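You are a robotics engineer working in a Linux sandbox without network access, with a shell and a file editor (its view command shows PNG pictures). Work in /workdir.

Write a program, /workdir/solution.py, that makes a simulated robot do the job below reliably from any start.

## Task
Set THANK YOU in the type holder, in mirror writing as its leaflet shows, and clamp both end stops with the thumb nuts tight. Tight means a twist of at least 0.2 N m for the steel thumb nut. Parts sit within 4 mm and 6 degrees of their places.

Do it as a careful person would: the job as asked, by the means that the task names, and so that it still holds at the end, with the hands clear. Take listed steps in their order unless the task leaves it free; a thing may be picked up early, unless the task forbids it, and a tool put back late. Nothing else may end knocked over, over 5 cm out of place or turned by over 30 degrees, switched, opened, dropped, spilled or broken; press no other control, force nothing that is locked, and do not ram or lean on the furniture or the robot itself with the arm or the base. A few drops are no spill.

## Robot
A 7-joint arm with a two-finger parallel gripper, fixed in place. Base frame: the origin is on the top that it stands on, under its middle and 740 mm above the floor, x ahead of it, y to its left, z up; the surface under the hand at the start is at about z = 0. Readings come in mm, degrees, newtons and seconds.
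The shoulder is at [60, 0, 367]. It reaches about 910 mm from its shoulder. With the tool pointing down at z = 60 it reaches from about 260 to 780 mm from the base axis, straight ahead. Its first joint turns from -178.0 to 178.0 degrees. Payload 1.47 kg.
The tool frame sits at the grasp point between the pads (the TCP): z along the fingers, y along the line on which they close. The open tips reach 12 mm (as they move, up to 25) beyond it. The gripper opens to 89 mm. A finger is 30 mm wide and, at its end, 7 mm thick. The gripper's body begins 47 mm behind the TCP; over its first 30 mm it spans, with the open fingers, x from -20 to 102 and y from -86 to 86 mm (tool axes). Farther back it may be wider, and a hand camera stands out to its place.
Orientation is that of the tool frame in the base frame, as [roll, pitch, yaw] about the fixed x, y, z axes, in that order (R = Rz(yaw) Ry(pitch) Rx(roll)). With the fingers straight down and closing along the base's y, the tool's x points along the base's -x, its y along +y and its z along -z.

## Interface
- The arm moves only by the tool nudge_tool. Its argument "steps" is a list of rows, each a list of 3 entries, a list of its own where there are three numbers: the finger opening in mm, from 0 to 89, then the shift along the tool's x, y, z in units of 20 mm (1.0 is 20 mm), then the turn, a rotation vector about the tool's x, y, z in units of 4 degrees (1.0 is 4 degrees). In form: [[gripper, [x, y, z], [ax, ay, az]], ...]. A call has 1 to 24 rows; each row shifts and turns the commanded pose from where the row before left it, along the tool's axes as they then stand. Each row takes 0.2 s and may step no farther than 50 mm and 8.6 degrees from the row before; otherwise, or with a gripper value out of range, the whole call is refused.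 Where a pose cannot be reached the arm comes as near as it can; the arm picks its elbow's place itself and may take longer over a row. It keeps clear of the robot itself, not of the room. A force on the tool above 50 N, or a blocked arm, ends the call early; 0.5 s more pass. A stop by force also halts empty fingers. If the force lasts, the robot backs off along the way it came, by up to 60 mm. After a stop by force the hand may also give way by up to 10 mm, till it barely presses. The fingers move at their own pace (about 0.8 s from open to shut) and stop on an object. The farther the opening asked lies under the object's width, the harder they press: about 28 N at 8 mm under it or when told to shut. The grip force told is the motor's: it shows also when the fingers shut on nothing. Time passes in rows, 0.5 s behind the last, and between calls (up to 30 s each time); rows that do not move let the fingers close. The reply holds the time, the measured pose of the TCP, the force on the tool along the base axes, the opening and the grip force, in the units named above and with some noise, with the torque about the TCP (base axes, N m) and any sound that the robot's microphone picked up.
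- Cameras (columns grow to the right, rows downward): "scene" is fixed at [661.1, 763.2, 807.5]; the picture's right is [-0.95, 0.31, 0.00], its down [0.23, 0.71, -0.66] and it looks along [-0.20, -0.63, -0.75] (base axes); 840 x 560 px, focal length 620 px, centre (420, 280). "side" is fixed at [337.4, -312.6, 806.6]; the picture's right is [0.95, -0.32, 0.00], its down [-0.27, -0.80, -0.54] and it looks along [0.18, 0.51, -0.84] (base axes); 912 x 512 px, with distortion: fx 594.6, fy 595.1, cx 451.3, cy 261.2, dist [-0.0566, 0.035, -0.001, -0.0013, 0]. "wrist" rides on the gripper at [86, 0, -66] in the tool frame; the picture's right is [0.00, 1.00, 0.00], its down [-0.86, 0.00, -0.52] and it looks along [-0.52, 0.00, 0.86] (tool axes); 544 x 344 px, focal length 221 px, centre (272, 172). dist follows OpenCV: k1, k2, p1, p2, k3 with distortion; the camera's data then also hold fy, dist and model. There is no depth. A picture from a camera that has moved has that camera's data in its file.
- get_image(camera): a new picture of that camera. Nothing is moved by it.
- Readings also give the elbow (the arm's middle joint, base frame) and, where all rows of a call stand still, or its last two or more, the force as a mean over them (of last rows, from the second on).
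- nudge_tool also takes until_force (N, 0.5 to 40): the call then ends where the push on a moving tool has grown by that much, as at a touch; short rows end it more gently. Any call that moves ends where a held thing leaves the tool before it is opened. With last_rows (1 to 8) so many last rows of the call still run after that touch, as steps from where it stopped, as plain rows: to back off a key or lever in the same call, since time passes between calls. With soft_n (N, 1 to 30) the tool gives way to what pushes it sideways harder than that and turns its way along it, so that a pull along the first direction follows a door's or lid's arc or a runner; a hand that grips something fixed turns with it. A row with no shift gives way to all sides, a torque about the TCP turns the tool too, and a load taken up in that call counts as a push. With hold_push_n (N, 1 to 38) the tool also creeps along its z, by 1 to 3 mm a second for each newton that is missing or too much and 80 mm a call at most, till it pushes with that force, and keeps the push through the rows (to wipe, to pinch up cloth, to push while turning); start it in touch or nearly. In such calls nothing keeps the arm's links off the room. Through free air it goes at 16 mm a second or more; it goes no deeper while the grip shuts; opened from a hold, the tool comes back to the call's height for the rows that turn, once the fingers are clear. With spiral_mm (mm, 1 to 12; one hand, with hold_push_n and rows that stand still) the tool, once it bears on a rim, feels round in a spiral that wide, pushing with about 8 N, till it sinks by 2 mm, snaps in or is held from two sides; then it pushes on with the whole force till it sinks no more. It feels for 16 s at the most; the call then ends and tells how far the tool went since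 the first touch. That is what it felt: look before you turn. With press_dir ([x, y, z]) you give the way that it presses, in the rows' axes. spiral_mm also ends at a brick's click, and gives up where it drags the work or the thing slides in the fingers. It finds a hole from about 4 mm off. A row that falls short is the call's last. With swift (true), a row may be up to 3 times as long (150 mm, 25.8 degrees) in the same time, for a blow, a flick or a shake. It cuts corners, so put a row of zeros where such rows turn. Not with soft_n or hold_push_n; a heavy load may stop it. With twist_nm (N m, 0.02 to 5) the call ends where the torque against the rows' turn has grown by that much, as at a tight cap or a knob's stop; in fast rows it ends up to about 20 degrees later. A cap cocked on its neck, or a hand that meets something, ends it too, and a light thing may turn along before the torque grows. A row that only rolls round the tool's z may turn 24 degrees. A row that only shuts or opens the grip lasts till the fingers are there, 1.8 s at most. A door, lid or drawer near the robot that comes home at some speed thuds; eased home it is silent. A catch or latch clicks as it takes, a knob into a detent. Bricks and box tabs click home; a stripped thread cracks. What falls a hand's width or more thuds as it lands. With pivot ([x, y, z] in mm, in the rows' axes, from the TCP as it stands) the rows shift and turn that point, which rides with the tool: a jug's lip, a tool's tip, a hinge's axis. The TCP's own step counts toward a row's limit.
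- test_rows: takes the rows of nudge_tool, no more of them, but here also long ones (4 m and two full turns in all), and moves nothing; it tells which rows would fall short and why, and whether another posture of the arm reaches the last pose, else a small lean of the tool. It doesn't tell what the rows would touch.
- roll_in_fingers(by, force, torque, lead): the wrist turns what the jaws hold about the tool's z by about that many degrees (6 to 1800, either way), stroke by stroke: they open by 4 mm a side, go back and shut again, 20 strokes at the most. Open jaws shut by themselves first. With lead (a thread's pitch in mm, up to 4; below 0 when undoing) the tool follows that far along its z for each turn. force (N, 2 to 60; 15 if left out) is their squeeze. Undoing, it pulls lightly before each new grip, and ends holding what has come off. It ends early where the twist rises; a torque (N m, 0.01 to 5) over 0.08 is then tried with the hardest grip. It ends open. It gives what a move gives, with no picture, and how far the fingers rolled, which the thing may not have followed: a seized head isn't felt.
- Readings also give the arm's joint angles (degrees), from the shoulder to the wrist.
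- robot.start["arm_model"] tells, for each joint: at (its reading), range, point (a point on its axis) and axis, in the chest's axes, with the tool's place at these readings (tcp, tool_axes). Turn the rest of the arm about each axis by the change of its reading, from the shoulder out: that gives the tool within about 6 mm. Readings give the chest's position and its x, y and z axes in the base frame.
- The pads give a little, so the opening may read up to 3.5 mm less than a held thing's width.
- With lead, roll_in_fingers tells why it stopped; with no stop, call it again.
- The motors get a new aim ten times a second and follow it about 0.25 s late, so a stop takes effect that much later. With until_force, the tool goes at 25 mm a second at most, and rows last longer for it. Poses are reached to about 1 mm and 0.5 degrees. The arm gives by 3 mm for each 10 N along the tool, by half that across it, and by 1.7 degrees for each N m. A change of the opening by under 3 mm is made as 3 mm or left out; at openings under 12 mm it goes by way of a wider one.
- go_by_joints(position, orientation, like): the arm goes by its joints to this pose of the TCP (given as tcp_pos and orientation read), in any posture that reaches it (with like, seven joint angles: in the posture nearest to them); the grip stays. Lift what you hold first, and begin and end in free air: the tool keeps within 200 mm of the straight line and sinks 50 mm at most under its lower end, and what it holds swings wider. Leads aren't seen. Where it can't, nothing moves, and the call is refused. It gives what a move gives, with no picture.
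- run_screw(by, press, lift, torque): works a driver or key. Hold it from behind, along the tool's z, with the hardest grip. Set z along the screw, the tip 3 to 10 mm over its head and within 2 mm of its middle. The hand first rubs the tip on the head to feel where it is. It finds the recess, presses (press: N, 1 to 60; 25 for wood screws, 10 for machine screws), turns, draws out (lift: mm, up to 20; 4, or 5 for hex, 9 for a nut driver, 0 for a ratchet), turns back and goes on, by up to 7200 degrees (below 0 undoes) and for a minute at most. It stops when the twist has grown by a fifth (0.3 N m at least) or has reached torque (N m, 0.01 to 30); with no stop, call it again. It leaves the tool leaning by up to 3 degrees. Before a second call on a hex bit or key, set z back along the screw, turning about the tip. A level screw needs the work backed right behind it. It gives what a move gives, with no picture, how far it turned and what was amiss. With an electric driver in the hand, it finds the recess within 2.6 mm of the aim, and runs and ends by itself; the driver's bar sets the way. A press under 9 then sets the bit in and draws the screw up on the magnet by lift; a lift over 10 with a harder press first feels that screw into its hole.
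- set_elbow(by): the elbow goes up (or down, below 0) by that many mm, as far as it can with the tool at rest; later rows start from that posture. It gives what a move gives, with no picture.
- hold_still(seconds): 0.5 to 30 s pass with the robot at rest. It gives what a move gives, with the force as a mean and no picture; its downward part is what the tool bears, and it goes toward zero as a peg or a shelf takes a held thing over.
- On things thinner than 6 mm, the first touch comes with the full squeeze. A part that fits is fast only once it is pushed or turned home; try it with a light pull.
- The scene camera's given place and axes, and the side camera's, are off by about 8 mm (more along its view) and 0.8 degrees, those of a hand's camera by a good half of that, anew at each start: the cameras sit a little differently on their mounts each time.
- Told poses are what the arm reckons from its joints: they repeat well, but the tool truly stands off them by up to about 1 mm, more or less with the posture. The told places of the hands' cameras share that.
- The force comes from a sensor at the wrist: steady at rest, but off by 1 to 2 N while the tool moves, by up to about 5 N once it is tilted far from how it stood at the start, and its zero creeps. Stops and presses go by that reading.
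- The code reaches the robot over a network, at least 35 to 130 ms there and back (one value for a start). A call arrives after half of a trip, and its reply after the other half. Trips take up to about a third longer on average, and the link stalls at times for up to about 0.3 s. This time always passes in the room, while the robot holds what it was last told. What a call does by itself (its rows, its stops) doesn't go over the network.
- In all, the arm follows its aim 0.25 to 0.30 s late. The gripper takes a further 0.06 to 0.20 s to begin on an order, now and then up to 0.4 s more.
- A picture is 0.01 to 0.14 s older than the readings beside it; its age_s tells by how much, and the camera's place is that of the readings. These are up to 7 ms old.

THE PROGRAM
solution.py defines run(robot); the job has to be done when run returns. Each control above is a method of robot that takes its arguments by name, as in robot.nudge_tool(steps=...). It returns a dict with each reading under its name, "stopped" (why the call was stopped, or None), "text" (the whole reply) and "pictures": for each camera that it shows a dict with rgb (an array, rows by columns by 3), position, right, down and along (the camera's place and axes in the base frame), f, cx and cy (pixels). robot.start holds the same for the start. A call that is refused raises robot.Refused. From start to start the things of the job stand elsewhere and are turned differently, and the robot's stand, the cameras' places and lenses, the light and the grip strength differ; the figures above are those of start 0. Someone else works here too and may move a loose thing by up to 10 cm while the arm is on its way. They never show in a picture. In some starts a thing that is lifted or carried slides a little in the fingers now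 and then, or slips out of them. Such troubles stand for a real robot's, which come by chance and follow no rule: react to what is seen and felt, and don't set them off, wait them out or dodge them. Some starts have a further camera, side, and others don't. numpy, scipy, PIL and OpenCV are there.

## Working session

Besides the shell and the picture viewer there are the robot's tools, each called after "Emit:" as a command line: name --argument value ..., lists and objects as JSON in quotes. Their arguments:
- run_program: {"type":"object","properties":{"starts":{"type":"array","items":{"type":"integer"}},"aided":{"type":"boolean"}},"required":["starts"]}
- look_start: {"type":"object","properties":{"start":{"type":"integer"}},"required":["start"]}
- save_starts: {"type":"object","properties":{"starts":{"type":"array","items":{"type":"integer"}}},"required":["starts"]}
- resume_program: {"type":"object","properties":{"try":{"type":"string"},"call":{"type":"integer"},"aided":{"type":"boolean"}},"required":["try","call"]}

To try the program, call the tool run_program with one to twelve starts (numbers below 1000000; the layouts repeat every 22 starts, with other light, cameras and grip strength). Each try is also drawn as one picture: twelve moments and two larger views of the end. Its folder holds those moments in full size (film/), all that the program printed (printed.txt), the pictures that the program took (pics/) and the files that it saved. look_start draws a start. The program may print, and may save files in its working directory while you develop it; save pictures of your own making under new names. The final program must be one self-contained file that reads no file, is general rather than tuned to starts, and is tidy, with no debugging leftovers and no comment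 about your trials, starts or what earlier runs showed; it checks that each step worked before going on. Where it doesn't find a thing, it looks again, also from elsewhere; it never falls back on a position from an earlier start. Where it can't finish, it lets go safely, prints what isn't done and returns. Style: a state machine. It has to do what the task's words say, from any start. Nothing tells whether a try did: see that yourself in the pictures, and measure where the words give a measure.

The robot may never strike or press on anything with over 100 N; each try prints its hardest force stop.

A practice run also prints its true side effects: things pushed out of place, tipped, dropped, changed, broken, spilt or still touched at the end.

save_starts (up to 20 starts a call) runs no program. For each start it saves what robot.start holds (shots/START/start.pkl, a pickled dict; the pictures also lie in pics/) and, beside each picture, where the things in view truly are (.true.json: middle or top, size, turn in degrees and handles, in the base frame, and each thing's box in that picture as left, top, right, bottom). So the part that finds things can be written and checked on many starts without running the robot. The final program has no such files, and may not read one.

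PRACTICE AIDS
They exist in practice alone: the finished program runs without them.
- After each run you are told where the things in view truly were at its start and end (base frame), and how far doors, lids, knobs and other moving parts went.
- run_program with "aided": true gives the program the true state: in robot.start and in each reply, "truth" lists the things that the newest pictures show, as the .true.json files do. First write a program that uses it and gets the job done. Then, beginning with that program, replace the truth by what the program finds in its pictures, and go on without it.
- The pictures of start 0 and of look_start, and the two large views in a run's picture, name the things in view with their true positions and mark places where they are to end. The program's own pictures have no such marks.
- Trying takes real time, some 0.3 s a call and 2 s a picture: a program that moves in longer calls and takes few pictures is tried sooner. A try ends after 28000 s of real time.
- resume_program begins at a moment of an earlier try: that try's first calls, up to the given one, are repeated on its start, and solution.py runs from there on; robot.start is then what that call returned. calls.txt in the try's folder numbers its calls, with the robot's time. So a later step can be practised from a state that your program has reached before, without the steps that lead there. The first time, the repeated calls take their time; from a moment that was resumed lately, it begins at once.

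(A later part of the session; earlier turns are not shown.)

```bash
cd /workdir; cat dev/src/65_room.py dev/src/70_plans.py
```

```text
# ---------------------------------------------------------------- what is known of the table

GOOD_FIT = dict.fromkeys(GLYPHS, 0.42) | dict(space=0.36, stop=0.6, nut=0.6)
FAIR_FIT = 0.75


class Room:
    def __init__(self):
        self.leaflet = None
        self.holder = None
        self.things = []
        self.built = []
        self.heights = np.zeros((MAP_CELLS, MAP_CELLS), np.float32)
        self.bounds = np.full(MAP_CELLS ** 2, 280, np.float32)

    def todo(self):
        return list(jobs())[len(self.built):]

    def strike(self, thing):
        self.things = [other for other in self.things if other is not thing]

    def enter(self, name, pose):
        """Lists a part, in place of what was thought to be there and of where it was thought to be."""
        self.things = [thing for thing in self.things if gap(thing.pose, pose) > (13 if thing.name else 25)
                       and not (thing.name == name and name in GLYPHS)] + [Thing(name, pose)]

    def fixed(self):
        """(name, pose) of the holder's pieces and of what has been set in it."""
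        return [] if self.holder is None else [(name, self.holder @ at) for name, at in HOLDER_PIECES + self.built]

    def loose(self):
        return [(thing.name, thing.pose) for thing in self.things if thing.name]

    def solids(self, but=None):
        """(name, pose) of all that is known in detail, except for the part that stands at the pose `but`."""
        return [(name, pose) for name, pose in self.fixed() + self.loose()
                if but is None or name not in PARTS or norm((pose - but)[:3, 3]) > 6]

    def over_holder(self, pose, margin=0):
        return (abs((inverse(self.holder) @ pose)[:2, 3]) < np.array(HOLDER_SIZE[:2]) / 2 + margin).all()

    def obstacles(self, solids=None):
        """What the hand must not touch; of the known solids all, or those given."""
        length, width = LEAFLET_SIZE
        blocks = [block(self.leaflet @ LEAFLET_FACE @ shift(length / 2, 0, -15), (length, width, 30), 10),
                  block(self.leaflet @ shift(700, 0, 500), (1000, 4000, 2000), 5)]
        blocks += [block(flat(*thing.pose[:2, 3]), (0, 0, 10), 20) for thing in self.things if thing.name is None]
        blocks += [block(pose, SIZES[name], 2) for name, pose in (self.solids() if solids is None else solids)]
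        return Obstacles(blocks, self.heights)

    def map_clutter(self, views):
        """Bounds the height of all large things without a model: there is nothing where bare table shows through."""
        axis = (np.arange(MAP_CELLS) - MAP_CELLS // 2) * MAP_CELL
        cells = grid(axis, axis, (0,))
        for level in (200, 150, 110, 80, 55, 30, 0):
            through = sum(view.sample(view.table, cells + level * Z) for view in views) > 0
            self.bounds[through] = np.minimum(self.bounds[through], level)
        known = ((self.holder, (170, 70)), (self.leaflet @ shift(50, 0, 0), (100, 240)), (shift(0, 40, 0), (190, 225)))
        for pose, half in known:
            self.bounds[(abs(apply(inverse(pose), cells)[:, :2]) < half).all(1)] = 0
        self.heights = cv2.morphologyEx(self.bounds.reshape(MAP_CELLS, -1), cv2.MORPH_OPEN, np.ones((7, 7)))

    def measure(self, view, name, pose):
        """The misfit and the pose of a part that should stand about at `pose`."""
        pixels = view.mask(apply(pose, body(name)), 5)
        if (pixels & view.usable).sum() < 200:
            return np.inf, pose
        return settle([Patch(view, pixels, self.solids(but=pose))], name, pose)

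    def shows(self, views, name, place):
        """True if one of the pictures shows the part in this place in the holder."""
        return any(likeness(view, name, self.holder @ place) > (0.68 if name in GLYPHS else 0.5) for view in views)

    def offset_of(self, views, name, place):
        """How far along the channel from its place a part stands, in steps of 5 mm; None if it isn't seen there."""
        offsets = (0,) if name in ("stop", "nut") else sorted(range(-25, 26, 5), key=abs)
        return next((x for x in offsets if self.shows(views, name, place @ shift(x, 0, 0))), None)

    def forget_gone(self, view):
        """Strikes off the things in whose place the picture shows bare table."""
        probes = grid((-3, 3), (-3, 3), (0, 5))
        self.things = [thing for thing in self.things if not view.sample(view.table, thing.pose[:3, 3] + probes).all()]

    def notice(self, view):
        """Brings the list of upright loose things up to date with a picture."""
        self.forget_gone(view)
        holder = view.covered(self.fixed(), 3)
        for blob, spot in blobs(view, ~view.table & ~holder):
            halo = grown(blob, 2)
            if (norm(spot[:2] - SHOULDER) > 900 or self.heights[map_cells(spot[None])] > 0
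                    or (halo & ~view.usable).any() or halo[[0, -1]].any() or halo[:, [0, -1]].any()):
                continue
            there = [thing for thing in self.things if view.sample(halo, thing.pose[:3, 3])]
            distance = norm(spot - view.place)
            plain = distance < 250 and view.place[2] > 0.62 * distance
            if plain and not any(thing.name for thing in there) and self.read(view, blob, there):
                continue
            if not there and (view.brass[blob].mean() > 0.5 or not (halo & holder).any()):
                self.things.append(Thing(None, shift(spot)))

    def read(self, view, blob, there):
        """Lists the part that a blob shows, in place of what was thought to be there; False if it isn't plain."""
        readings = recognise(Patch(view, grown(blob, 4), self.solids()))
        score, pose, name = readings[0]
        rival = min(entry[0] for entry in readings if entry[2] != name)
        dbg('    read', name, pose, score, rival)  #D
        if score > GOOD_FIT[name] or rival < 1.15 * score:
            return False
        self.things = [thing for thing in self.things if thing not in there]
        self.enter(name, pose)
        return True

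    def strays(self, view, name):
        """The pixels of lumps that nothing known accounts for, and whose colour suits the part."""
        solids, (length, width) = self.solids(), LEAFLET_SIZE
        parts = view.covered([solid for solid in solids if solid[0] in PARTS], 3)
        line = view.covered([solid for solid in solids if solid[0] in (*GLYPHS, "space")], -2)
        odd = np.where(view.covered(self.fixed(), 2), view.brass | view.black, ~view.table) & ~parts
        odd &= ~view.mask(apply(self.leaflet @ LEAFLET_FACE, grid((0, length), (-width / 2, width / 2), (0,))), 4)
        odd |= line & (view.grey if name == "nut" else view.black & ~grown(view.brass, 4))
        found = np.zeros_like(odd)
        for blob, _ in blobs(view, odd):
            if (view.brass[blob].mean() > 0.06) == (name not in ("stop", "nut")):
                found |= blob
        return found

    def find_strays(self, views, name, near, reach):
        """Points within reach at which the pictures show a stray part, the surest first."""
        across = np.arange(-reach, reach, 2 + reach / 100)
        points = grid(across + near[0], across + near[1], (7, 12, 18, 25, 32, 40, 50))
        points = points[self.heights[map_cells(points)] == 0]
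        votes, found = np.zeros(len(points)), []
        for view in views:
            blur = 6 * view.focal / view.place[2]
            votes += view.sample(cv2.GaussianBlur(self.strays(view, name).astype(np.float32), (0, 0), blur), points)
        while len(found) < 3 and (votes > 0.55).any():
            found.append(points[votes.argmax()])
            dbg('  stray', found[-1], votes.max())  #D
            votes[norm(points - found[-1], axis=1) < 55] = 0
        return found

    def examine(self, views, name, spot):
        """The pose of a part that lies near a point, any way up; None if the pictures don't show one that could lie so."""
        radius = norm(SIZES[name]) / 2 + 4
        ball = spot + radius * Rotation.create_group("I").apply((0.36, 0.48, 0.8))
        masks = [(view, view.mask(ball)) for view in views]
        patches = [Patch(view, mask, self.solids()) for view, mask in masks if (mask & view.usable).sum() > 300]
        score, pose = locate(patches, name, spot) if patches else (np.inf, None)
        dbg('! examined', name, pose, 0 if pose is None else pose[2, :3], score, len(views))  #D
        if score > FAIR_FIT:
            return None
        points = apply(pose, body(name, 5))
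        propped = not clear_of(points, self.obstacles().blocks, 4)
        return pose if propped or np.allclose(pose, lying(name, pose), atol=0.1) else None
# ---------------------------------------------------------------- grasps and places

APPROACH = 50
TIP = finger_reach(21)
TILTS = (0, 15, -15, 25, -25, 35, -35, 45, 55)
TWO_WAY = ("N", "O", "space")

# A way to take a part: the tool's pose in the part's frame, the opening and the joints for the approach,
# the hand's tilt at which the part stands level on the table again, and whether it can be set so.
Grasp = collections.namedtuple("Grasp", "tool opening joints lean direct")


def backed_off(pose, by):
    return pose @ shift(0, 0, -by)


def lifted(pose, by):
    return shift(0, 0, by) @ pose


def approach(pose):
    return [backed_off(pose, by) for by in (APPROACH, 25, 12, 0)]


def setting_grasps(name):
    """Tool poses, in the part's frame, with which it can be set into the holder."""
    width, _, height = SIZES[name]
    if name == "nut":
        return [shift(0, 0, 3 + TIP - height / 2) @ hand_down(heading) for heading in range(0, 360, 30)]
    if name == "stop":
        return [shift(STOP_HOLE - 3, 0, 6.2 + TIP - height / 2) @ hand_down(heading) for heading in (0, 180)]
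    # The fingers are wider than a type; they stand out only on the side where the line is still open.
    grasps = [shift(width / 2 - 16.5, 0, 10.2 + TIP - height / 2) @ hand_down(heading) for heading in (0, 180)]
    return grasps + [turn(Z, 180) @ grasp for grasp in grasps if name in TWO_WAY]


def hover_height(name, place):
    """How far above its place a part is clear of all that is in the holder."""
    return 50 - (place[2, 3] - SIZES[name][2] / 2)


def width_across(name, tool):
    return np.ptp(body(name) @ tool[:3, 1])


def on_table(name, tool, lean):
    """The pose of a part so held, standing on the table at the origin under a hand of this tilt."""
    pose = hand_down(0, lean) @ inverse(tool)
    return shift(-pose[:2, 3], -apply(pose, body(name))[:, 2].min()) @ pose


def release_tilt(lean):
    """The nearest tilt that the table leaves room for; the part tips the rest of the way by itself."""
    return np.clip(lean, min(TILTS), max(TILTS))


def hand_frames(thing):
    """(cost, tool pose at the part's middle in its frame) for all ways in which the fingers might close on it."""
    nut = thing.name == "nut"
    axes = [apply(turn(Z, angle), X) for angle in range(0, 360, 15)] if nut else [X, -X, Y, -Y, Z, -Z]
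    for axis, skew in itertools.product(axes, (0,) if nut else (0, 15, -15, 28, -28)):
        across = apply(turn(Z, skew), thing.pose[:3, :3] @ axis)
        if abs(across[2]) > 0.65:
            continue
        down = (across[2] * across - Z) / np.sqrt(1 - across[2] ** 2)
        frame = np.eye(4)
        frame[:3, :3] = thing.pose[:3, :3].T @ np.c_[np.cross(across, down), across, down]
        for tilt in TILTS:
            cost = abs(tilt) + 2 * abs(skew) + 100 * abs(across[2]) + max(width_across(thing.name, frame) - 30, 0)
            yield cost, frame @ turn(Y, tilt)


def leans(name, tool):
    """(cost, tilt of the hand) for each face on which a part so held can be put down."""
    for up in (Z, -Z) if name == "nut" else (X, -X, Y, -Y, Z, -Z):
        x, y, z = up @ tool[:3, :3]
        lean = np.degrees(np.arctan2(x, -z))
        short = abs(lean - release_tilt(lean))
        if abs(y) < 0.25 and short < 22:
            yield 400 * turns_to_right(name, hand_down(0, lean) @ inverse(tool)) + 0.3 * abs(lean) + 3 * short, lean


class Planner:
    def __init__(self, arm, room):
        self.arm, self.room = arm, room

    def seats(self, name, place, tool, holder, obstacles):
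        """(pose of the part, joints above it) for each way to set a part so held into its place."""
        spins = (180 * (name in TWO_WAY and tool[0, 3] > 0),)
        for spin in (-yaw_of(tool), 180 - yaw_of(tool)) if name == "nut" else spins:
            seat = place @ turn(Z, spin)
            hand = holder @ seat @ tool
            sweep = range(0, 360, 15) if name == "nut" else ()
            if all(obstacles.hand_clear(hand @ turn(Z, angle), 37) for angle in sweep):
                joints = self.arm.posture([lifted(hand, hover_height(name, place)), hand], obstacles, 32)
                if joints is not None:
                    yield seat, joints

    def workable(self, holder):
        """True if all the rest can be set with the holder standing so."""
        obstacles = self.room.obstacles([])
        return all(any(any(self.seats(name, place, tool, holder, obstacles)) for tool in setting_grasps(name)[:2])
                   for name, place in self.room.todo()[::-1])

    def reach_for(self, thing, tool, obstacles, lean, direct):
        """The grasp with this tool pose, if the hand can come in to it and shut."""
        width, hand = width_across(thing.name, tool), thing.pose @ tool
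        if obstacles.hand_clear(hand, width):
            for play, spare in ((16, 5), (10, 3), (6, 0)):
                if obstacles.hand_clear(hand, width + play + spare):
                    joints = self.arm.posture(approach(hand), obstacles, width + play)
                    if joints is not None:
                        return Grasp(tool, width + play, joints, lean, direct)
        return None

    def direct_grasps(self, thing, place):
        """Grasps that take the part straight into the holder, best first."""
        obstacles, found = self.room.obstacles(self.room.solids(but=thing.pose)), []
        for tool in setting_grasps(thing.name) if thing.standing() else ():
            grasp = self.reach_for(thing, tool, obstacles, 0, True)
            seat = grasp and next(self.seats(thing.name, place, tool, self.room.holder, self.room.obstacles([])), None)
            if seat:
                wrists = np.array([grasp.joints[6], seat[1][6]])
                cost = 0.3 * self.arm.effort(grasp.joints) + 4 * np.maximum(abs(wrists) - 120, 0).sum()
                # With the camera on a stop's outer side the holder's end is in the picture.
                found.append((cost - 5 * grasp.opening - 200 * (thing.name == "stop") * tool[0, 0], grasp))
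        return [grasp for _, grasp in sorted(found, key=lambda entry: entry[0])]

    def fetching_grasps(self, thing):
        """Any grasps, also with a leaning hand, that can bring the part to a better spot or right it; best first."""
        name, obstacles = thing.name, self.room.obstacles(self.room.solids(but=thing.pose))
        asides = (0, 4, -4, 9, -9) + (18, -18, 26, -26) * (name == "stop")
        options = [(cost + more + 2 * abs(aside), frame @ shift(aside, 0, 0), lean)
                   for cost, frame in hand_frames(thing) for more, lean in leans(name, frame) for aside in asides]
        for _, frame, lean in sorted(options, key=lambda entry: entry[0]):
            for depth in (8, 5.5, 3.5, 1.5, -0.5, -2.5):
                tool = frame @ shift(0, 0, depth - TIP)
                x, _, z = apply(inverse(tool), body(name, 7)).T
                if ((abs(x) < 15) & (z < TIP)).mean() < 0.2:
                    break
                fingers = hand_points(round(width_across(name, tool)))
                put_down = on_table(name, tool, release_tilt(lean)) @ tool
                if clear_of(apply(put_down, fingers), [TABLE]) and obstacles.clear(apply(thing.pose @ tool, fingers)):
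                    grasp = self.reach_for(thing, tool, obstacles, lean, False)
                    if grasp and grasp.joints[3] > 25 and abs(grasp.joints[6]) < 160:
                        yield grasp
                    break

    def free_spots(self, near, room_around):
        """Points of bare table that are well clear of everything, the nearest first."""
        obstacles = self.room.obstacles()
        spots = grid(np.arange(-200, 750, 25), np.arange(-650, 700, 25), (8,))
        out = norm(spots[:, :2] - SHOULDER, axis=1)
        spots = spots[(out > 280) & (out < 620)]
        around = grid(*[(-room_around, 0, room_around)] * 2, (0,))
        for spot in spots[np.argsort(norm(spots[:, :2] - near[:2, 3], axis=1))]:
            if obstacles.clear(spot[None], room_around, [PLATE]) and obstacles.clear(spot + around):
                yield spot

    def set_downs(self, name, grasp, place=None):
        """(pose of the hand, joints) above spots for the held part, from which it can go straight to `place`."""
        obstacles, heading = self.room.obstacles(), yaw_of(self.arm.pose)
        level, released = (on_table(name, grasp.tool, lean) for lean in (grasp.lean, release_tilt(grasp.lean)))
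        choosy = place is not None and turns_to_right(name, level) == 0
        spots = itertools.chain(*(itertools.islice(self.free_spots(self.arm.pose, room), 0, 180, 3) for room in (55, 38)))
        for spot in spots:
            for spin in (0, 30, -30, 60, -60, 90, -90, 135, -135, 180):
                there = flat(*spot[:2], heading + spin)
                hand = lifted(there @ released @ grasp.tool, 3)
                joints = self.arm.posture([lifted(hand, 32), *approach(hand)[::-1]], obstacles, self.arm.width + 10)
                if joints is not None and joints[3] < 152 and abs(joints[6]) < 150 and (
                        not choosy or self.direct_grasps(Thing(name, there @ level), place)):
                    yield lifted(hand, 32), joints
                    break

    def pulls(self):
        """Ways to draw the holder by its walls to where it can be worked on: (tool pose, its end, joints); least first."""
        holder, obstacles = self.room.holder, self.room.obstacles(self.room.loose())
        footprint = grid(np.linspace(-1, 1, 23) * HOLDER_SIZE[0] / 2, np.linspace(-1, 1, 6) * HOLDER_SIZE[1] / 2, (9,))
        changes = grid(np.arange(-80, 81, 8), np.arange(-80, 81, 8), np.arange(-25, 26, 5))
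        # The fingers can turn the holder only while it slides.
        changes = changes[norm(changes[:, :2], axis=1) > np.maximum(3 * abs(changes[:, 2]), 10)]
        grips = [shift(x, 0, 15) @ hand_down(heading, tilt) @ shift(0, 0, -TIP + abs(tilt) / -4)
                 for tilt in (0, 15, -15) for x in (0, 30, -30, 58, -58) for heading in (0, 180)]
        for change in sorted(changes, key=lambda change: norm(change * (1, 1, 1.5))):
            stages = [holder @ flat(*change * share) for share in (0.5, 1)]
            sways = (shift(x, y, 0) @ stages[1] for x, y in ((0, 0), (4, 4), (4, -4), (-4, 4), (-4, -4)))
            if all(obstacles.clear(apply(stage, footprint), 2) for stage in stages) and all(map(self.workable, sways)):
                for grip in grips:
                    joints = self.arm.posture(approach(holder @ grip) + [stages[1] @ grip], obstacles, 46)
                    if joints is not None and abs(joints[6]) < 140:
                        yield holder @ grip, stages[1] @ grip, joints
                        break
```

```bash
cd /workdir; cat dev/src/80_job.py
```

```text
# ---------------------------------------------------------------- the job

SETBACKS_PER_PART, SETBACKS_IN_ALL = 20, 120
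AROUND = range(0, 360, 30)
STROKE = 216


class Job:
    """The state machine: each state is a method that returns the next one."""

    def __init__(self, robot):
        self.arm, self.room = Arm(robot), Room()
        self.planner = Planner(self.arm, self.room)
        self.setbacks = self.all_setbacks = 0
        self.misses = 0         # grasps of this part that came to nothing
        self.doubt = False      # whether what has been set needs looking over
        self.measured = False   # whether the holder has been measured anew for the part in the hand
        self.overviews = []     # pictures that have not yet been gone through for loose things
        self.thing = None       # the part that is being fetched or sought
        self.leads = []         # points at which it may lie
        self.grasp = None
        self.as_gripped = None  # a picture of it in the fingers, and its pixels
        self.seat = None        # its pose to be in the holder's frame

    def run(self):
        state = self.survey
        while state is not None:
            dbg(state.__name__, self.thing and self.thing.name, self.arm.pose)  #D
            globals().get('STATE', [0])[0] = f"{state.__name__} {self.thing and self.thing.name}"  #D
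            try:
                state = state()
            except Slipped:
                state = self.lost
            except (Stuck, self.arm.robot.Refused) as reason:
                state = self.give_up(reason)

    # ------------------------------------------------------------ helpers

    def setback(self, reason, state):
        """Counts something that didn't work, and goes on with the state that mends it."""
        dbg('!', len(self.room.built), reason)  #D
        self.setbacks += 1
        self.all_setbacks += 1
        if self.setbacks > SETBACKS_PER_PART or self.all_setbacks > SETBACKS_IN_ALL:
            raise Stuck(reason)
        return state

    def place(self):
        return next(place for name, place in self.room.todo() if name == self.thing.name)

    def go(self, options):
        """Goes to the first of these (pose, joints) that there is a way to."""
        obstacles = self.room.obstacles()
        if not obstacles.hand_clear(self.arm.pose, self.arm.width):
            self.arm.slide(backed_off(self.arm.aim, 40))
        return any(self.arm.travel(pose, joints, obstacles) for pose, joints in itertools.islice(options, 6))

    def views_of(self, target, distance, *sides, slant=15):
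        """A picture of a point from each of these ranges of headings that the hand can get to."""
        obstacles, views = self.room.obstacles(), []
        for headings in sides:
            if any(self.go(self.arm.viewpoints(target, distance + more, slant, obstacles, headings))
                   for more in (0, 35, 70)):
                views.append(self.arm.look())
        return views

    def views_round(self, target, distance, count, slant=15):
        first = yaw_of(self.arm.pose) + 25 * self.setbacks
        sides = (first + 360 * i / count + np.array([0, 25, -25, 50, -50]) for i in range(count))
        return self.views_of(target, distance, *sides, slant=slant)

    def sweep(self):
        """Pictures of the whole work place from high up; each sweep is taken from other places."""
        ahead = apply(self.room.leaflet, 96 * X)[:2] - SHOULDER
        bearings = np.degrees(np.arctan2(ahead[1], ahead[0])) + np.linspace(-62, 62, 5)
        radius = (420, 480, 360)[self.setbacks % 3]
        views = []
        for index in sorted(range(5), reverse=self.arm.joints[0] > bearings[2]):
            poses = [shift(SHOULDER, 0) @ turn(Z, np.clip(bearings[index], -limit, limit)) @ shift(radius, 0, 330)
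                     @ hand_down(-90 if index > 2 else 90, 18) for limit in (112, 100, 88)]
            if self.go(self.arm.reachable(poses, self.room.obstacles())):
                views.append(self.arm.look())
        return views

    def views_of_holder(self):
        """A picture of the holder from each of its long sides."""
        holder, views = self.room.holder, []
        for side in yaw_of(holder) + np.array([90, 270]):
            views += (self.views_of(apply(holder, 30 * Z), 200, side + np.array([0, 20, -20]))
                      or self.views_of(apply(holder, 30 * Z), 250, side + np.array([45, -45, 70, -70])))
        return views

    def measure_holder(self):
        """Finds the holder anew after it has moved; False if it wasn't found."""
        views = self.views_round(self.room.holder[:3, 3], 300, 3)
        holder, score = find_holder(views, near=self.room.holder, reach=120) if views else (None, 0)
        dbg('  holder about', holder, score)  #D
        holder = fit_holder(views, holder, (16, 8, 3)) if score > 0.3 else None
        if holder is not None:
            self.room.holder = holder
            closer = fit_holder(self.views_of_holder(), holder)
            self.room.holder = holder if closer is None else closer
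        dbg('  holder anew', holder, self.room.holder)  #D
        return holder is not None

    def seen_in_place(self, views, name, place):
        """True if the part shows in its place; where the pictures at hand don't show it, more are added."""
        if not self.room.shows(views, name, place):
            views += self.views_round((self.room.holder @ place)[:3, 3], 160, 2)
        return self.room.shows(views, name, place)

    def tool_at(self, x=0.0, y=0.0, z=0.0):
        """The tool's pose for the held part standing so far off its place, along the axes of that place."""
        place = self.place()
        return self.room.holder @ place @ shift(x, y, z) @ inverse(place) @ self.seat @ self.grasp.tool

    def nut_grip(self):
        """The tool's pose, at its present heading, for turning the nut on its stud."""
        place = self.room.holder @ self.place()
        return shift(lifted(place @ setting_grasps("nut")[0], 1.5)[:3, 3]) @ hand_down(yaw_of(self.arm.pose))

    def off_place(self):
        """How far the held part is from its place, along the axes of that place."""
        return (inverse(self.room.holder @ self.place()) @ self.arm.pose @ inverse(self.grasp.tool))[:3, 3]

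    def lower(self, seated):
        """Lowers the held part, feeling past what it catches on; True if it comes within `seated` of its place."""
        start = self.off_place()
        for attempt, force in enumerate((4, 10, 6, 6, 6)):
            if attempt > 1:
                self.arm.feel_in()
                dbg('! felt', self.thing.name, self.off_place(), self.arm.stopped)  #D
            self.arm.slide(lifted(self.arm.aim, -self.off_place()[2] - 2 - force / 4), 1.2, until_force=force)
            dbg('  down', self.off_place(), self.arm.force)  #D
            if norm((self.off_place() - start)[:2]) > 6:
                break
            if self.off_place()[2] < seated:
                return True
        return False

    def let_go(self):
        self.arm.load = None
        self.arm.grip(self.arm.width + 10)
        self.arm.slide(backed_off(self.arm.aim, APPROACH))

    # ------------------------------------------------------------ getting to know the table

    def survey(self):
        self.arm.slide(lifted(self.arm.aim, max(0, 330 - self.arm.pose[2, 3])), 40)
        self.arm.grip(37)
        scene = View(self.arm.robot.get_image(camera="scene")["pictures"]["scene"])
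        self.room.holder = None
        self.room.leaflet, score = find_leaflet([scene])
        dbg('  leaflet', self.room.leaflet, score)  #D
        if score < 0.5:
            self.arm.slide(turn(Z, -20 * np.sign(self.arm.pose[1, 3])) @ self.arm.aim)
            return self.setback("the leaflet was not found", self.survey)
        self.overviews = self.sweep()
        holder, score = find_holder(self.overviews, self.room.leaflet) if self.overviews else (None, 0)
        dbg('  holder', holder, score, len(self.overviews))  #D
        if score < 0.3:
            return self.setback("the holder was not found", self.survey)
        self.room.holder = holder
        return self.calibrate

    def calibrate(self):
        """Measures the holder, and with it how the hand's camera sits."""
        holder, views = self.room.holder, []
        for x, y, heading, distance in ((70, 0, 90, 230), (0, 60, 0, 200), (-70, 0, 270, 230), (0, -60, 180, 200)):
            headings = yaw_of(holder) + heading + np.array([0, 25, -25])
            views += self.views_of(apply(holder, (x, y, 12)), distance + 15 * self.setbacks, headings)
        mount, holder, error = calibrate(views, self.overviews, holder) if len(views) > 2 else (None, None, np.inf)
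        dbg('  calibrated', mount, holder, error, len(views))  #D
        if error > 0.8:
            return self.setback("the holder could not be measured", self.survey)
        self.arm.mount, self.room.holder = mount, holder
        self.room.leaflet = find_leaflet(self.overviews, self.room.leaflet)[0]
        self.room.map_clutter(self.overviews + views)
        self.overviews += views
        return self.inspect

    def inspect(self):
        """Looks from close by at the next thing that isn't known yet."""
        while self.overviews:
            self.room.notice(self.overviews.pop(0))
        unknown = [thing for thing in self.room.things if thing.name is None and thing.looks < 3]
        if not unknown:
            dbg('  things', *[f"{t.name}{t.pose[:2, 3].round().astype(int).tolist()}" for t in self.room.things])  #D
            return self.choose
        thing = min(unknown, key=lambda thing: gap(thing.pose, self.arm.pose))
        headings = yaw_of(self.arm.pose) + np.arange(90, 271, 30) if thing.looks else AROUND
        thing.looks += 1
        dbg('  look at', thing.pose, thing.looks)  #D
        self.overviews = self.views_of(thing.pose[:3, 3], 190 - 20 * thing.looks, headings)
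        return self.inspect

    def make_room(self):
        """Draws the holder a little way, to where the hand can work on all of it."""
        self.arm.grip(46)
        for start, end, joints in itertools.islice(self.planner.pulls(), 4):
            if self.go([(backed_off(start, APPROACH), joints)]):
                break
        else:
            raise Stuck("the holder stands where the hand cannot work on it")
        dbg('  pull', start, end)  #D
        if self.arm.slide(start, 4, until_force=8):
            self.arm.grip(0)
            self.arm.slide(end, 2)
            for _ in range(2):
                self.arm.slide(shift((end - self.arm.pose)[:2, 3], 0) @ self.arm.aim, 2)
            dbg('  pulled', self.arm.width, self.arm.pose, self.arm.force)  #D
            self.arm.slide(self.arm.pose, 2)
            self.arm.grip(46)
        self.arm.slide(backed_off(self.arm.aim, APPROACH))
        self.arm.grip(37)
        self.measure_holder()
        return self.setback("the holder stands in the way of the hand", self.choose)

    # ------------------------------------------------------------ finding a part again

    def lost(self):
        self.arm.grip(37)
        self.arm.slide(backed_off(self.arm.aim, 30))
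        self.thing.pose = self.arm.pose @ inverse(self.grasp.tool)
        self.doubt = True
        return self.setback(f"the {self.thing.name} slipped out of the fingers", self.search)

    def search(self):
        """Looks for a part round where it last was, and then all over the table."""
        name, near = self.thing.name, self.thing.pose[:3, 3] * (1, 1, 0)
        self.room.strike(self.thing)
        self.overviews = self.views_round(near, 280, 2)
        self.leads = self.room.find_strays(self.overviews, name, near, 180)
        if not self.leads or self.thing.looks:
            self.overviews += self.sweep()
            self.room.map_clutter(self.overviews)
            self.leads = self.room.find_strays(self.overviews, name, near, 800)
        if name == "nut" and (self.thing.looks or self.room.over_holder(self.thing.pose)):
            # Steel doesn't stand out on the holder, so there it is sought by its shape alone.
            stud = self.room.holder @ self.place()
            self.leads += list(apply(stud, [(0, 0, 5), (-24, 0, 5), (-8, 24, -8), (-8, -24, -8)]))
        return self.examine

    def examine(self):
        """Looks from all sides at the next lead, to see if it is the part and how it lies."""
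        name = self.thing.name
        if not self.leads:
            return self.setback(f"the {name} was not found", self.inspect)
        lead = self.leads.pop(0)
        views = self.views_round(lead, 140, 3, slant=40)
        for spot in self.room.find_strays(views, name, lead, 40)[:1] + [lead]:
            pose = self.room.examine(views, name, spot)
            if pose is None:
                continue
            if name == "nut" and gap(pose, self.room.holder @ self.place()) < 3 and abs(pose[2, 2]) > 0.97:
                return self.return_to_nut
            self.room.enter(name, pose)
            return self.inspect
        return self.examine

    # ------------------------------------------------------------ fetching a part

    def choose(self):
        """Picks what is to be done next."""
        needed = [name for name, _ in self.room.todo()]
        in_the_way = [thing for thing in self.room.things if thing.name in needed and self.room.over_holder(thing.pose)]
        if in_the_way:
            # The highest first, and of those in the channel the last of the line.
            self.thing = max(in_the_way, key=lambda thing: (inverse(self.room.holder) @ thing.pose)[:3, 3] @ (-1, 0, 30))
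            return self.approach
        known = [thing for thing in self.room.things if [thing.name] == needed[:1]]
        if needed and not known:
            self.thing = Thing(needed[0], self.room.holder)
            self.thing.looks = 1
            return self.search
        if self.doubt:
            return self.review
        if not needed:
            return self.finish
        if not self.planner.workable(self.room.holder):
            return self.make_room
        self.thing = min(known, key=lambda thing: (thing.standing(), gap(thing.pose, self.arm.pose)))
        return self.approach

    def approach(self):
        """Brings the open hand before the part, and measures where that is now."""
        thing, passed_over = self.thing, self.misses // 2
        grasps = itertools.chain(self.planner.direct_grasps(thing, self.place()), self.planner.fetching_grasps(thing))
        for self.grasp in itertools.islice(grasps, passed_over, passed_over + 6):
            if abs(self.grasp.opening - self.arm.opening) > 1:
                self.arm.grip(self.grasp.opening)
            if self.go([(backed_off(thing.pose @ self.grasp.tool, APPROACH), self.grasp.joints)]):
                break
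        else:
            self.misses = 0
            return self.setback(f"the {thing.name} cannot be reached", self.search)
        view, before = self.arm.look(), thing.pose
        score, pose = self.room.measure(view, thing.name, before)
        dbg('  measured', score, inverse(before) @ pose, self.grasp.direct, self.grasp.opening, self.grasp.lean)  #D
        if score > (GOOD_FIT[thing.name] if thing.standing() else FAIR_FIT):
            self.misses += 1
            return self.setback(f"the {thing.name} is no longer where it was seen", self.search)
        thing.pose = pose
        if gap(before, pose) > 3 or norm(turn_between(before, pose)) > 6:
            self.misses += 1
            return self.setback(f"the {thing.name} has moved", self.approach)
        return self.take

    def miss(self, reason, state):
        """Lets go of a grasp that came to nothing."""
        self.misses += 1
        self.arm.grip(self.grasp.opening)
        self.arm.slide(backed_off(self.thing.pose @ self.grasp.tool, APPROACH))
        return self.setback(reason, state)

    def take(self):
        """Grips the part, measures how it sits in the fingers, and lifts it."""
        name, hand = self.thing.name, self.thing.pose @ self.grasp.tool
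        self.arm.slide(backed_off(hand, 30))
        if not self.arm.slide(hand, 4, until_force=6):
            return self.miss(f"the fingers met something beside the {name}", self.search)
        self.arm.grip(0)
        if self.arm.width < 10:
            return self.miss(f"the fingers shut on nothing in place of the {name}", self.search)
        tool = self.grasp.tool @ shift(0, 0, (inverse(hand) @ self.arm.pose)[2, 3])
        if self.grasp.direct:
            view, held = self.arm.look(), self.arm.pose @ inverse(tool)
            patch = Patch(view, view.mask(apply(held, body(name)), 4), self.room.solids(but=self.thing.pose))
            score, pose = fit([patch], name, lambda v: self.arm.pose @ shift(v[0], v[1], 0) @ inverse(tool), 2)
            thinner = width_across(name, tool) - self.arm.width
            dbg('  gripped', thinner, score, (inverse(self.arm.pose) @ pose)[:3, 3] - inverse(tool)[:3, 3])  #D
            if name == "nut" and score > GOOD_FIT[name]:
                # Bright steel mirrors the table; the grip's width has to tell.
                score, pose = 0, held
            if abs(thinner) > 2.5 or gap(held, pose) > 2.5 or score > FAIR_FIT:
                return self.miss(f"the {name} does not sit right in the fingers", self.approach)
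            tool = inverse(pose) @ self.arm.pose
            self.as_gripped = view, view.mask(apply(pose, body(name)), 1)
        self.grasp = self.grasp._replace(tool=tool)
        self.room.strike(self.thing)
        self.misses, self.measured, self.arm.load = 0, False, apply(inverse(tool), body(name))
        self.arm.slide(lifted(hand, 45), 12)
        return self.carry if self.grasp.direct else self.setback(f"the {name} lies awkwardly", self.set_down)

    def set_down(self):
        """Puts the held part on a free spot, from where it can be taken with a better grasp."""
        if not any(self.go(self.planner.set_downs(self.thing.name, self.grasp, place)) for place in (self.place(), None)):
            raise Stuck(f"there is no free spot for the {self.thing.name}")
        self.arm.slide(lifted(self.arm.aim, -40), 2, until_force=3)
        self.thing.pose = self.arm.pose @ inverse(self.grasp.tool)
        dbg('  put', self.thing.pose, self.thing.pose[2, :3])  #D
        self.let_go()
        self.leads = [self.thing.pose[:3, 3]]
        return self.examine

    # ------------------------------------------------------------ setting it

    def carry(self):
        """Brings the part above its place, and checks both."""
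        name, place = self.thing.name, self.place()
        seats = self.planner.seats(name, place, self.grasp.tool, self.room.holder, self.room.obstacles([]))
        for self.seat, joints in sorted(seats, key=lambda seat: abs(seat[1][6])):
            if self.go([(self.tool_at(z=hover_height(name, place)), joints)]):
                break
        else:
            return self.setback(f"there is no way to the place of the {name}", self.set_down)
        view = self.arm.look()
        if has_slid(*self.as_gripped, view):
            return self.setback(f"the {name} has slid in the fingers", self.set_down)
        view.usable &= ~view.mask(apply(self.arm.pose, self.arm.load), 4)
        holder = fit_holder([view], self.room.holder)
        dbg('  holder', None if holder is None else inverse(self.room.holder) @ holder)  #D
        if holder is not None and gap(holder, self.room.holder) < 3:
            self.room.holder = holder
        elif not self.measured:
            self.measured = self.measure_holder()
            return self.setback("the holder is not where it was", self.carry)
        return {"stop": self.insert_stop, "nut": self.insert_nut}.get(name, self.insert_type)

    def withdraw(self):
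        """Takes a part that doesn't go in out again, to grip it anew."""
        self.arm.slide(lifted(self.arm.aim, hover_height(self.thing.name, self.place()) - self.off_place()[2]), 5)
        self.doubt = True
        return self.setback(f"the {self.thing.name} does not go into its place", self.set_down)

    def insert_type(self):
        """Lowers a type into the channel a little short of the line, then slides it up to its neighbour."""
        self.arm.slide(self.tool_at(x=-4, z=30))
        self.arm.slide(self.tool_at(x=-4, z=14), 6)
        if not self.lower(3):
            return self.withdraw
        _, y, z = self.off_place()
        self.arm.slide(self.tool_at(0.3, y, z + 0.3), 1)
        dbg('  slid', self.off_place(), self.arm.force)  #D
        self.let_go()
        return self.check

    def insert_stop(self):
        """Brings a stop up to the end of the line, then lowers it over its stud."""
        self.arm.slide(self.tool_at(x=3, z=38))
        self.arm.slide(self.tool_at(x=3, z=28), 4)
        self.arm.slide(self.tool_at(z=28), 1.5)
        if not self.lower(2):
            return self.withdraw
        self.let_go()
        return self.check

    def insert_nut(self):
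        self.arm.slide(self.tool_at(z=15), 4)
        if not self.lower(8):
            return self.withdraw
        self.arm.load = None
        return self.run_down

    def return_to_nut(self):
        """Goes to a nut that sits on its stud already."""
        self.arm.grip(36)
        above, obstacles = lifted(self.nut_grip(), 30), self.room.obstacles()
        poses = (above @ turn(Z, angle) for angle in (0, 180))
        if not self.go(self.arm.reachable(poses, obstacles)):
            raise Stuck("there is no way to a nut on its stud")
        if not self.arm.slide(self.nut_grip(), 3, until_force=6):
            self.arm.slide(lifted(self.arm.aim, APPROACH))
            return self.setback("the fingers met something beside a nut", self.search)
        return self.run_down

    def regrip_nut(self):
        """Opens, turns the hand back and shuts on the nut again; gives the twist that the grip alone makes."""
        self.arm.grip(36)
        self.arm.roll(-self.arm.joints[6] - STROKE / 2)
        self.arm.aim = self.arm.pose
        self.arm.slide(self.nut_grip(), 5)
        zero = self.arm.twist
        self.arm.grip(0)
        return self.arm.twist - zero

    def run_down(self):
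        """Turns the nut down its thread, stroke by stroke, until it bears on the stop."""
        for _ in range(18):
            self.regrip_nut()
            if not self.arm.roll(STROKE, sink=0.1, twist_nm=0.12):
                dbg('  strokes', _ + 1)  #D
                return self.tighten
        self.let_go()
        return self.setback("a nut does not take its thread", self.search)

    def tighten(self):
        """Twists the nut slowly until the wrist has twice felt well over 0.2 N m, then feels how high it stands."""
        felt = 0
        for twist in (0.4, 0.4, 0.33, 0.33, 0.29, 0.29, 0.26, 0.26, 0.23, 0.23, 0.23):
            if felt < 2:
                more = max(twist - self.regrip_nut(), 0.1)
                start = self.arm.joints[6]  #D
                felt += not self.arm.roll(48, 4, twist_nm=more) and "torque" in self.arm.stopped
                dbg('  proof', twist, felt, self.arm.joints[6] - start, more)  #D
        self.arm.grip(36)
        self.arm.slide(lifted(self.arm.aim, 16))
        self.arm.grip(13)
        self.arm.slide(lifted(self.arm.aim, -10), 1.2, until_force=3)
        height = self.arm.pose[2, 3] - finger_reach(13) - self.place()[2, 3] - SIZES["nut"][2] / 2
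        dbg('  height', height)  #D
        self.arm.slide(lifted(self.arm.aim, 8))
        if not felt or height > 3:
            return self.setback("a nut does not come tight", self.run_down)
        self.arm.grip(37)
        self.arm.slide(lifted(self.arm.aim, 35))
        return self.check

    # ------------------------------------------------------------ checking

    def check(self):
        """Makes sure from a picture that the part sits in its place."""
        name = self.thing.name
        self.thing.pose = self.room.holder @ self.place()
        if not self.seen_in_place([self.arm.look()], name, self.place()):
            return self.setback(f"the {name} is not seen in its place", self.search)
        self.room.built.append((name, self.place()))
        self.setbacks = 0
        self.doubt |= name == "U" or not self.room.todo()
        return self.choose

    def review(self):
        """Looks over all that is set; what is out of place is to be done again, with all that came after it."""
        self.doubt, built = False, self.room.built
        if not built:
            return self.choose
        views = self.views_of_holder()
        holder = fit_holder(views, self.room.holder)
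        if holder is None or gap(holder, self.room.holder) > 2:
            self.measure_holder()
        seen = [self.seen_in_place(views, *part) for part in built]
        dbg('  review', len(views), seen)  #D
        if all(seen):
            return self.choose
        good = seen.index(False)
        self.room.built, reason = built[:good], f"the {built[good][0]} has left its place"
        if built[-1][0] == "nut":
            raise Stuck(reason)
        for name, place in built[good:]:
            offset = self.room.offset_of(views, name, place)
            if offset is not None:
                self.room.enter(name, self.room.holder @ place @ shift(offset, 0, 0))
        self.setbacks = 0
        return self.setback(reason, self.choose)

    def finish(self):
        print("THANK YOU is set and both end stops are clamped.")

    def give_up(self, reason):
        """Puts down what the hand holds, draws it clear and tells what is left."""
        dbg('! GIVE UP', reason)  #D
        with contextlib.suppress(Stuck, Slipped, self.arm.robot.Refused):
            if self.arm.load is not None:
                self.go(self.planner.set_downs(self.thing.name, self.grasp))
                self.arm.slide(lifted(self.arm.aim, -self.arm.pose[2, 3]), 3, until_force=3)
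            self.let_go()
        print(f"Not done: {', '.join(name for name, _ in self.room.todo())}; {reason}.")


def run(robot):
    Job(robot).run()
```

```bash
cd /workdir; ls runs | tail -12; sed -n 195,262p runs/036_start61/dbg.txt | cut -c1-220
```

```text
034_start64
034_start65
035_start55
036_start50
036_start51
036_start59
036_start60
036_start61
036_start62
036_start63
036_start64
036_start65
inspect N <492.0 -166.8 91.5|-42.2>
  things nut[361, 546] stop[264, 578] E[220, 665] Y[135, 586] K[81, 417] nut[234, 143] space[282, 180] V[150, 139] O[240, 207] stop[314, 129] R[220, 79] U[253, 779] N[501, -175]
choose N <492.0 -166.8 91.5|-42.2>
approach N <492.0 -166.8 91.5|-42.2>
  pic 50 call 177
  measured 0.26 <0.1 0.1 0.0|-0.1> True 37.00 0
take N <503.9 -166.5 85.6|-111.7>
  pic 51 call 181
  gripped -0.10 0.35 [1.08 -0.26 0.00]
carry N <503.5 -166.6 80.3|-111.3>
  pic 52 call 186
  slide -12 0.64
! 3 the N has slid in the fingers
set_down N <267.5 384.1 85.1|85.3>
  stopped nudge_tool stopped in row 16: the force on the tool changed by as much as [174.9, 416.2, 43.4] [-0.3, -0.3, 0.8]
  put <175.5 425.7 19.4|85.3> [-0.00 -0.00 1.00]
examine N <174.8 415.3 93.3|85.3>
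  pic 53 call 192
  pic 54 call 194
  pic 55 call 196
  stray [176.26 424.09 12.00] 2.42
  stray [147.46 452.89 50.00] 0.76
  stray [214.66 436.09 50.00] 0.71
! examined N <175.9 424.4 11.5|-94.0> [0.00 0.00 1.00] 0.30 3
inspect N <164.5 423.2 98.3|15.5>
  things nut[361, 546] stop[264, 578] E[220, 665] Y[135, 586] K[81, 417] nut[234, 143] space[282, 180] V[150, 139] O[240, 207] stop[314, 129] R[220, 79] U[253, 779] N[176, 424]
choose N <164.5 423.2 98.3|15.5>
approach N <164.5 423.2 98.3|15.5>
  pic 56 call 199
  measured 0.29 <-0.2 -0.4 0.0|0.0> True 37.00 0
take N <176.1 415.7 85.7|86.3>
  pic 57 call 203
  gripped -0.10 0.37 [-0.75 -0.11 0.00]
carry N <175.1 415.9 79.8|85.6>
  pic 58 call 206
  slide 0 0.96
  holder <-0.0 0.2 0.0|-0.0>
insert_type N <268.4 385.7 84.8|85.1>
  stopped nudge_tool stopped in row 14: the force on the tool changed by as much as [267.1, 381.6, 55.1] [-0.6, 0.1, 0.4]
  down [-4.11 -0.05 -0.17] [-0.60 0.10 0.40]
  slid [0.58 0.13 0.53] [-0.20 -0.30 -0.50]
check N <267.5 385.1 105.4|85.2>
  pic 59 call 213
choose N <267.5 385.1 105.4|85.2>
approach K <267.5 385.1 105.4|85.2>
  pic 60 call 216
  measured 0.27 <0.0 0.6 0.0|0.3> True 37.00 0
take K <74.6 415.1 85.8|23.6>
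  pic 61 call 220
  gripped -0.10 0.29 [-0.94 0.06 0.00]
carry K <74.8 414.5 80.4|24.1>
  pic 62 call 223
  slide 0 0.92
  holder <-0.0 -0.1 0.0|0.0>
insert_type K <266.2 370.1 85.2|85.0>
  stopped nudge_tool stopped in row 14: the force on the tool changed by as much as [265.6, 366.0, 55.4] [-0.2, -0.2, 0.4]
  down [-3.56 0.09 -0.10] [-0.20 -0.20 0.40]
  slid [0.45 0.18 0.70] [-0.50 0.00 -0.60]
check K <265.6 370.2 105.7|85.5>
  pic 63 call 230
choose K <265.6 370.2 105.7|85.5>
approach space <265.6 370.2 105.7|85.5>
  pic 64 call 233
  measured 0.14 <0.8 -0.2 0.0|0.1> True 37.00 0
take space <289.6 174.4 85.5|144.8>
  pic 65 call 237
  gripped -0.10 0.39 [-0.05 -0.25 0.00]
carry space <289.1 174.8 80.5|144.6>
```

```bash
cd /workdir; cat dev/x_tap.py; cat dev/x_drop.py; cat dev/ed.py dev/m2.py dev/jb.py; ls dev
```

```text
import pickle,traceback,time
LOG=[]; SEEN=set()
class Tap:
    def __init__(s,r): s.r=r; s.start=r.start; s.Refused=r.Refused; s.last=r.start; s.n=0; s.job=None
    def __getattr__(s,n):
        def f(**k):
            s.n+=1
            try: r=getattr(s.r,n)(**k)
            except s.r.Refused as e: dbg('  REFUSED',n,str(e)[:150]); raise
            if n=='get_image':
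                p=dict(r['pictures'][k['camera']]); p['png']=cv2.imencode('.png',p.pop('rgb'))[1]
                LOG.append(dict(pic=p,truth=r.get('truth'),tag=STATE[0],cam=k['camera'],mount=s.job.arm.mount.copy(),holder=s.job.room.holder,grasp=s.job.grasp and s.job.grasp.tool,things=[(t.name,t.pose) for t in s.job.room.things],built=len(s.job.room.built),leaflet=s.job.room.leaflet,
                    st={a:b for a,b in s.last.items() if a not in('pictures','truth','arm_model')}))
                dbg('  pic',len(LOG)-1,'call',s.n)
            elif 'tcp_pos' in r:
                s.last=r
                if r['stopped']: dbg('  stopped',n,r['stopped'][:62],r['tcp_pos'],r['wrist_force'])
                if 'hear' in r['text'] or 'sound' in r['text']: dbg('  SOUND',[l for l in r['text'].split('\n') if 'hear' in l or 'sound' in l])
            return r
        return f
STATE=['']
def run(robot):
    tap=Tap(robot); job=tap.job=Job(tap)
    try: job.run()
    except Exception: traceback.print_exc(); dbg(traceback.format_exc())
    dbg('END clock',tap.last['clock'],'calls',tap.n,'pics',len(LOG),'cpu',time.process_time())
    pickle.dump(LOG,open('log.pkl','wb')); pickle.dump(dict(start={k:v for k,v in robot.start.items() if k!='pictures'},last={k:v for k,v in tap.last.items() if k!='pictures'}),open('end.pkl','wb')); open('dbg.txt','w').write('\n'.join(DBG)+'\n')
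    print('; '.join(l[2:40].replace('the ','') for l in DBG if l.startswith('!') and not l.startswith(('! felt','! exam')) and 'awkw' not in l)[-300:])
DROP=dict(p=0.45,most=1)
_get=Tap.__getattr__
def _getattr(s,n):
    f=_get(s,n)
    if n!='go_by_joints': return f
    def g(**k):
        job=s.job; arm=job.arm
        if 'rng' not in s.__dict__: s.rng=np.random.default_rng(int(abs(s.start['tcp_pos'][0])*10)+DROP.get('seed',0)); s.drops=collections.Counter()
        rng=s.rng; key=len(job.room.built)
        if arm.load is None or not STATE[0].startswith('carry') or s.drops[key]>=DROP['most'] or rng.random()>DROP['p']: return f(**k)
        s.drops[key]+=1; share=min(1,rng.uniform(0.1,1.5)); goal=np.array(k['like'])
        if share<1:
            j=arm.joints+share*(goal-arm.joints); p=arm.kinematics.forward(j)[0]
            k=dict(position=p[:3,3].tolist(),orientation=Rotation.from_matrix(p[:3,:3]).as_euler('xyz',degrees=True).tolist(),like=j.tolist())
        r=f(**k); nud=_get(s,'nudge_tool'); w=r['gripper_width']
        tilt=(rng.normal(size=3)*(0.6,0.6,0.8)).clip(-1.2,1.2); v=np.r_[rng.normal(size=2)*0.2,-0.05]
        nud(steps=[[0,[0,0,-0.1],tilt.tolist()]]*3+[[w+14,v.tolist(),[0,0,0]]]*3+[[w+14,[0,0,0],(-tilt).tolist()]]*3)
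        dbg('! DROP',job.thing.name,share,np.array(r['tcp_pos']))
        return nud(steps=[[0,[0,0,0],[0,0,0]]])
    return g
Tap.__getattr__=_getattr
def sub(f,a,b):
    import glob
    f=glob.glob(f'/workdir/dev/src/{f}*')[0] if isinstance(f,int) else f
    s=open(f).read(); assert s.count(a)==1,(f,a,s.count(a)); open(f,'w').write(s.replace(a,b))
def between(f,a,b,new):
    import glob
    f=glob.glob(f'/workdir/dev/src/{f}*')[0] if isinstance(f,int) else f
    s=open(f).read(); i=s.index(a); j=s.index(b,i) if b else len(s); open(f,'w').write(s[:i]+new+s[j:])
# python3 dev/m2.py cols scale crop run:idx,idx ...
import sys; sys.path.insert(0,'/workdir/dev')
from mont import *
import glob
ims=[]; crop=eval(sys.argv[3])
for a in sys.argv[4:]:
    r,idx=a.split(':'); L=load(glob.glob('/workdir/runs/'+r.replace('_','_start'))[0])
    for i in eval('['+idx+']'):
        im=L[i]['pic']['rgb'][:,:,::-1].copy()
        if crop: im=im[crop[1]:crop[3],crop[0]:crop[2]].copy()
        sc=float(sys.argv[2]); im=cv2.resize(im,None,fx=sc,fy=sc,interpolation=cv2.INTER_CUBIC if sc>1 else cv2.INTER_AREA)
        cv2.putText(im,f"{r} {i} {L[i]['tag']}",(3,12),0,.4,(0,0,255),1); ims.append(im)
mont(ims,int(sys.argv[1]),'/workdir/dev/a.png')
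from t15 import *
class Fake:
    class Refused(Exception): pass
    def __init__(s,start): s.start=start
def getlog(r): return load(glob.glob('/workdir/runs/'+r.replace('_','_start'))[0])
def mkjob(r,idx=-1):
    L=getlog(r); d=L[idx]; folder=glob.glob('/workdir/runs/'+r.replace('_','_start'))[0]
    try: start=pickle.load(open(folder+'/end.pkl','rb'))['start']
    except FileNotFoundError: start=pickle.load(open('/workdir/shots/%d/start.pkl'%(int(r.split('_')[1])%22),'rb'))
    job=Job(Fake(start)); job.arm.read(d['st']); job.arm.mount=d['mount']; job.arm.aim=job.arm.pose
    job.room=job.planner.room=room=mkroom(d)
    first=next(e for e in L if e['mount'].any()); h=room.holder; room.holder=first['holder']
    room.map_clutter([mkview(e,np.zeros(6)) for e in L if e['cam']=='wrist' and e['tag'].split()[0] in('survey','calibrate') and not View.remount(mkview(e),d['mount'])]); room.holder=h
    return job,L
def moveto(job,pose):
    job.arm.joints=job.arm.kinematics.solve(pose,job.arm.joints); job.arm.pose=job.arm.aim=pose
AV.pkl
M.pkl
a.png
b.png
base.py
build.py
cal0.py
cal1.py
d0.npy
d1.npy
ed.py
exp_common.py
jb.py
kin0.py
lay.py
leaf.pkl
m0.png
m1.png
m2.png
m2.py
m3.png
mont.py
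o0.txt
o1.txt
sm.py
sol.py
src
src_bak_033
t1.py
t10.py
t11.py
t12.py
t13.py
t14.py
t15.py
t16.py
t17.py
t18.py
t19.py
t2.py
t20.py
t21.py
t22.py
t23.py
t24.py
t25.py
t26.py
t27.py
t28.py
t29.py
t3.py
t30.py
t31.py
t32.py
t4.py
t5.py
t6.py
t7.py
t8.py
t9.py
tr.py
ut.py
x_data.py
x_dbg.py
x_drop.py
x_e1.py
x_e2.py
x_e3.py
x_e4.py
x_tap.py
```

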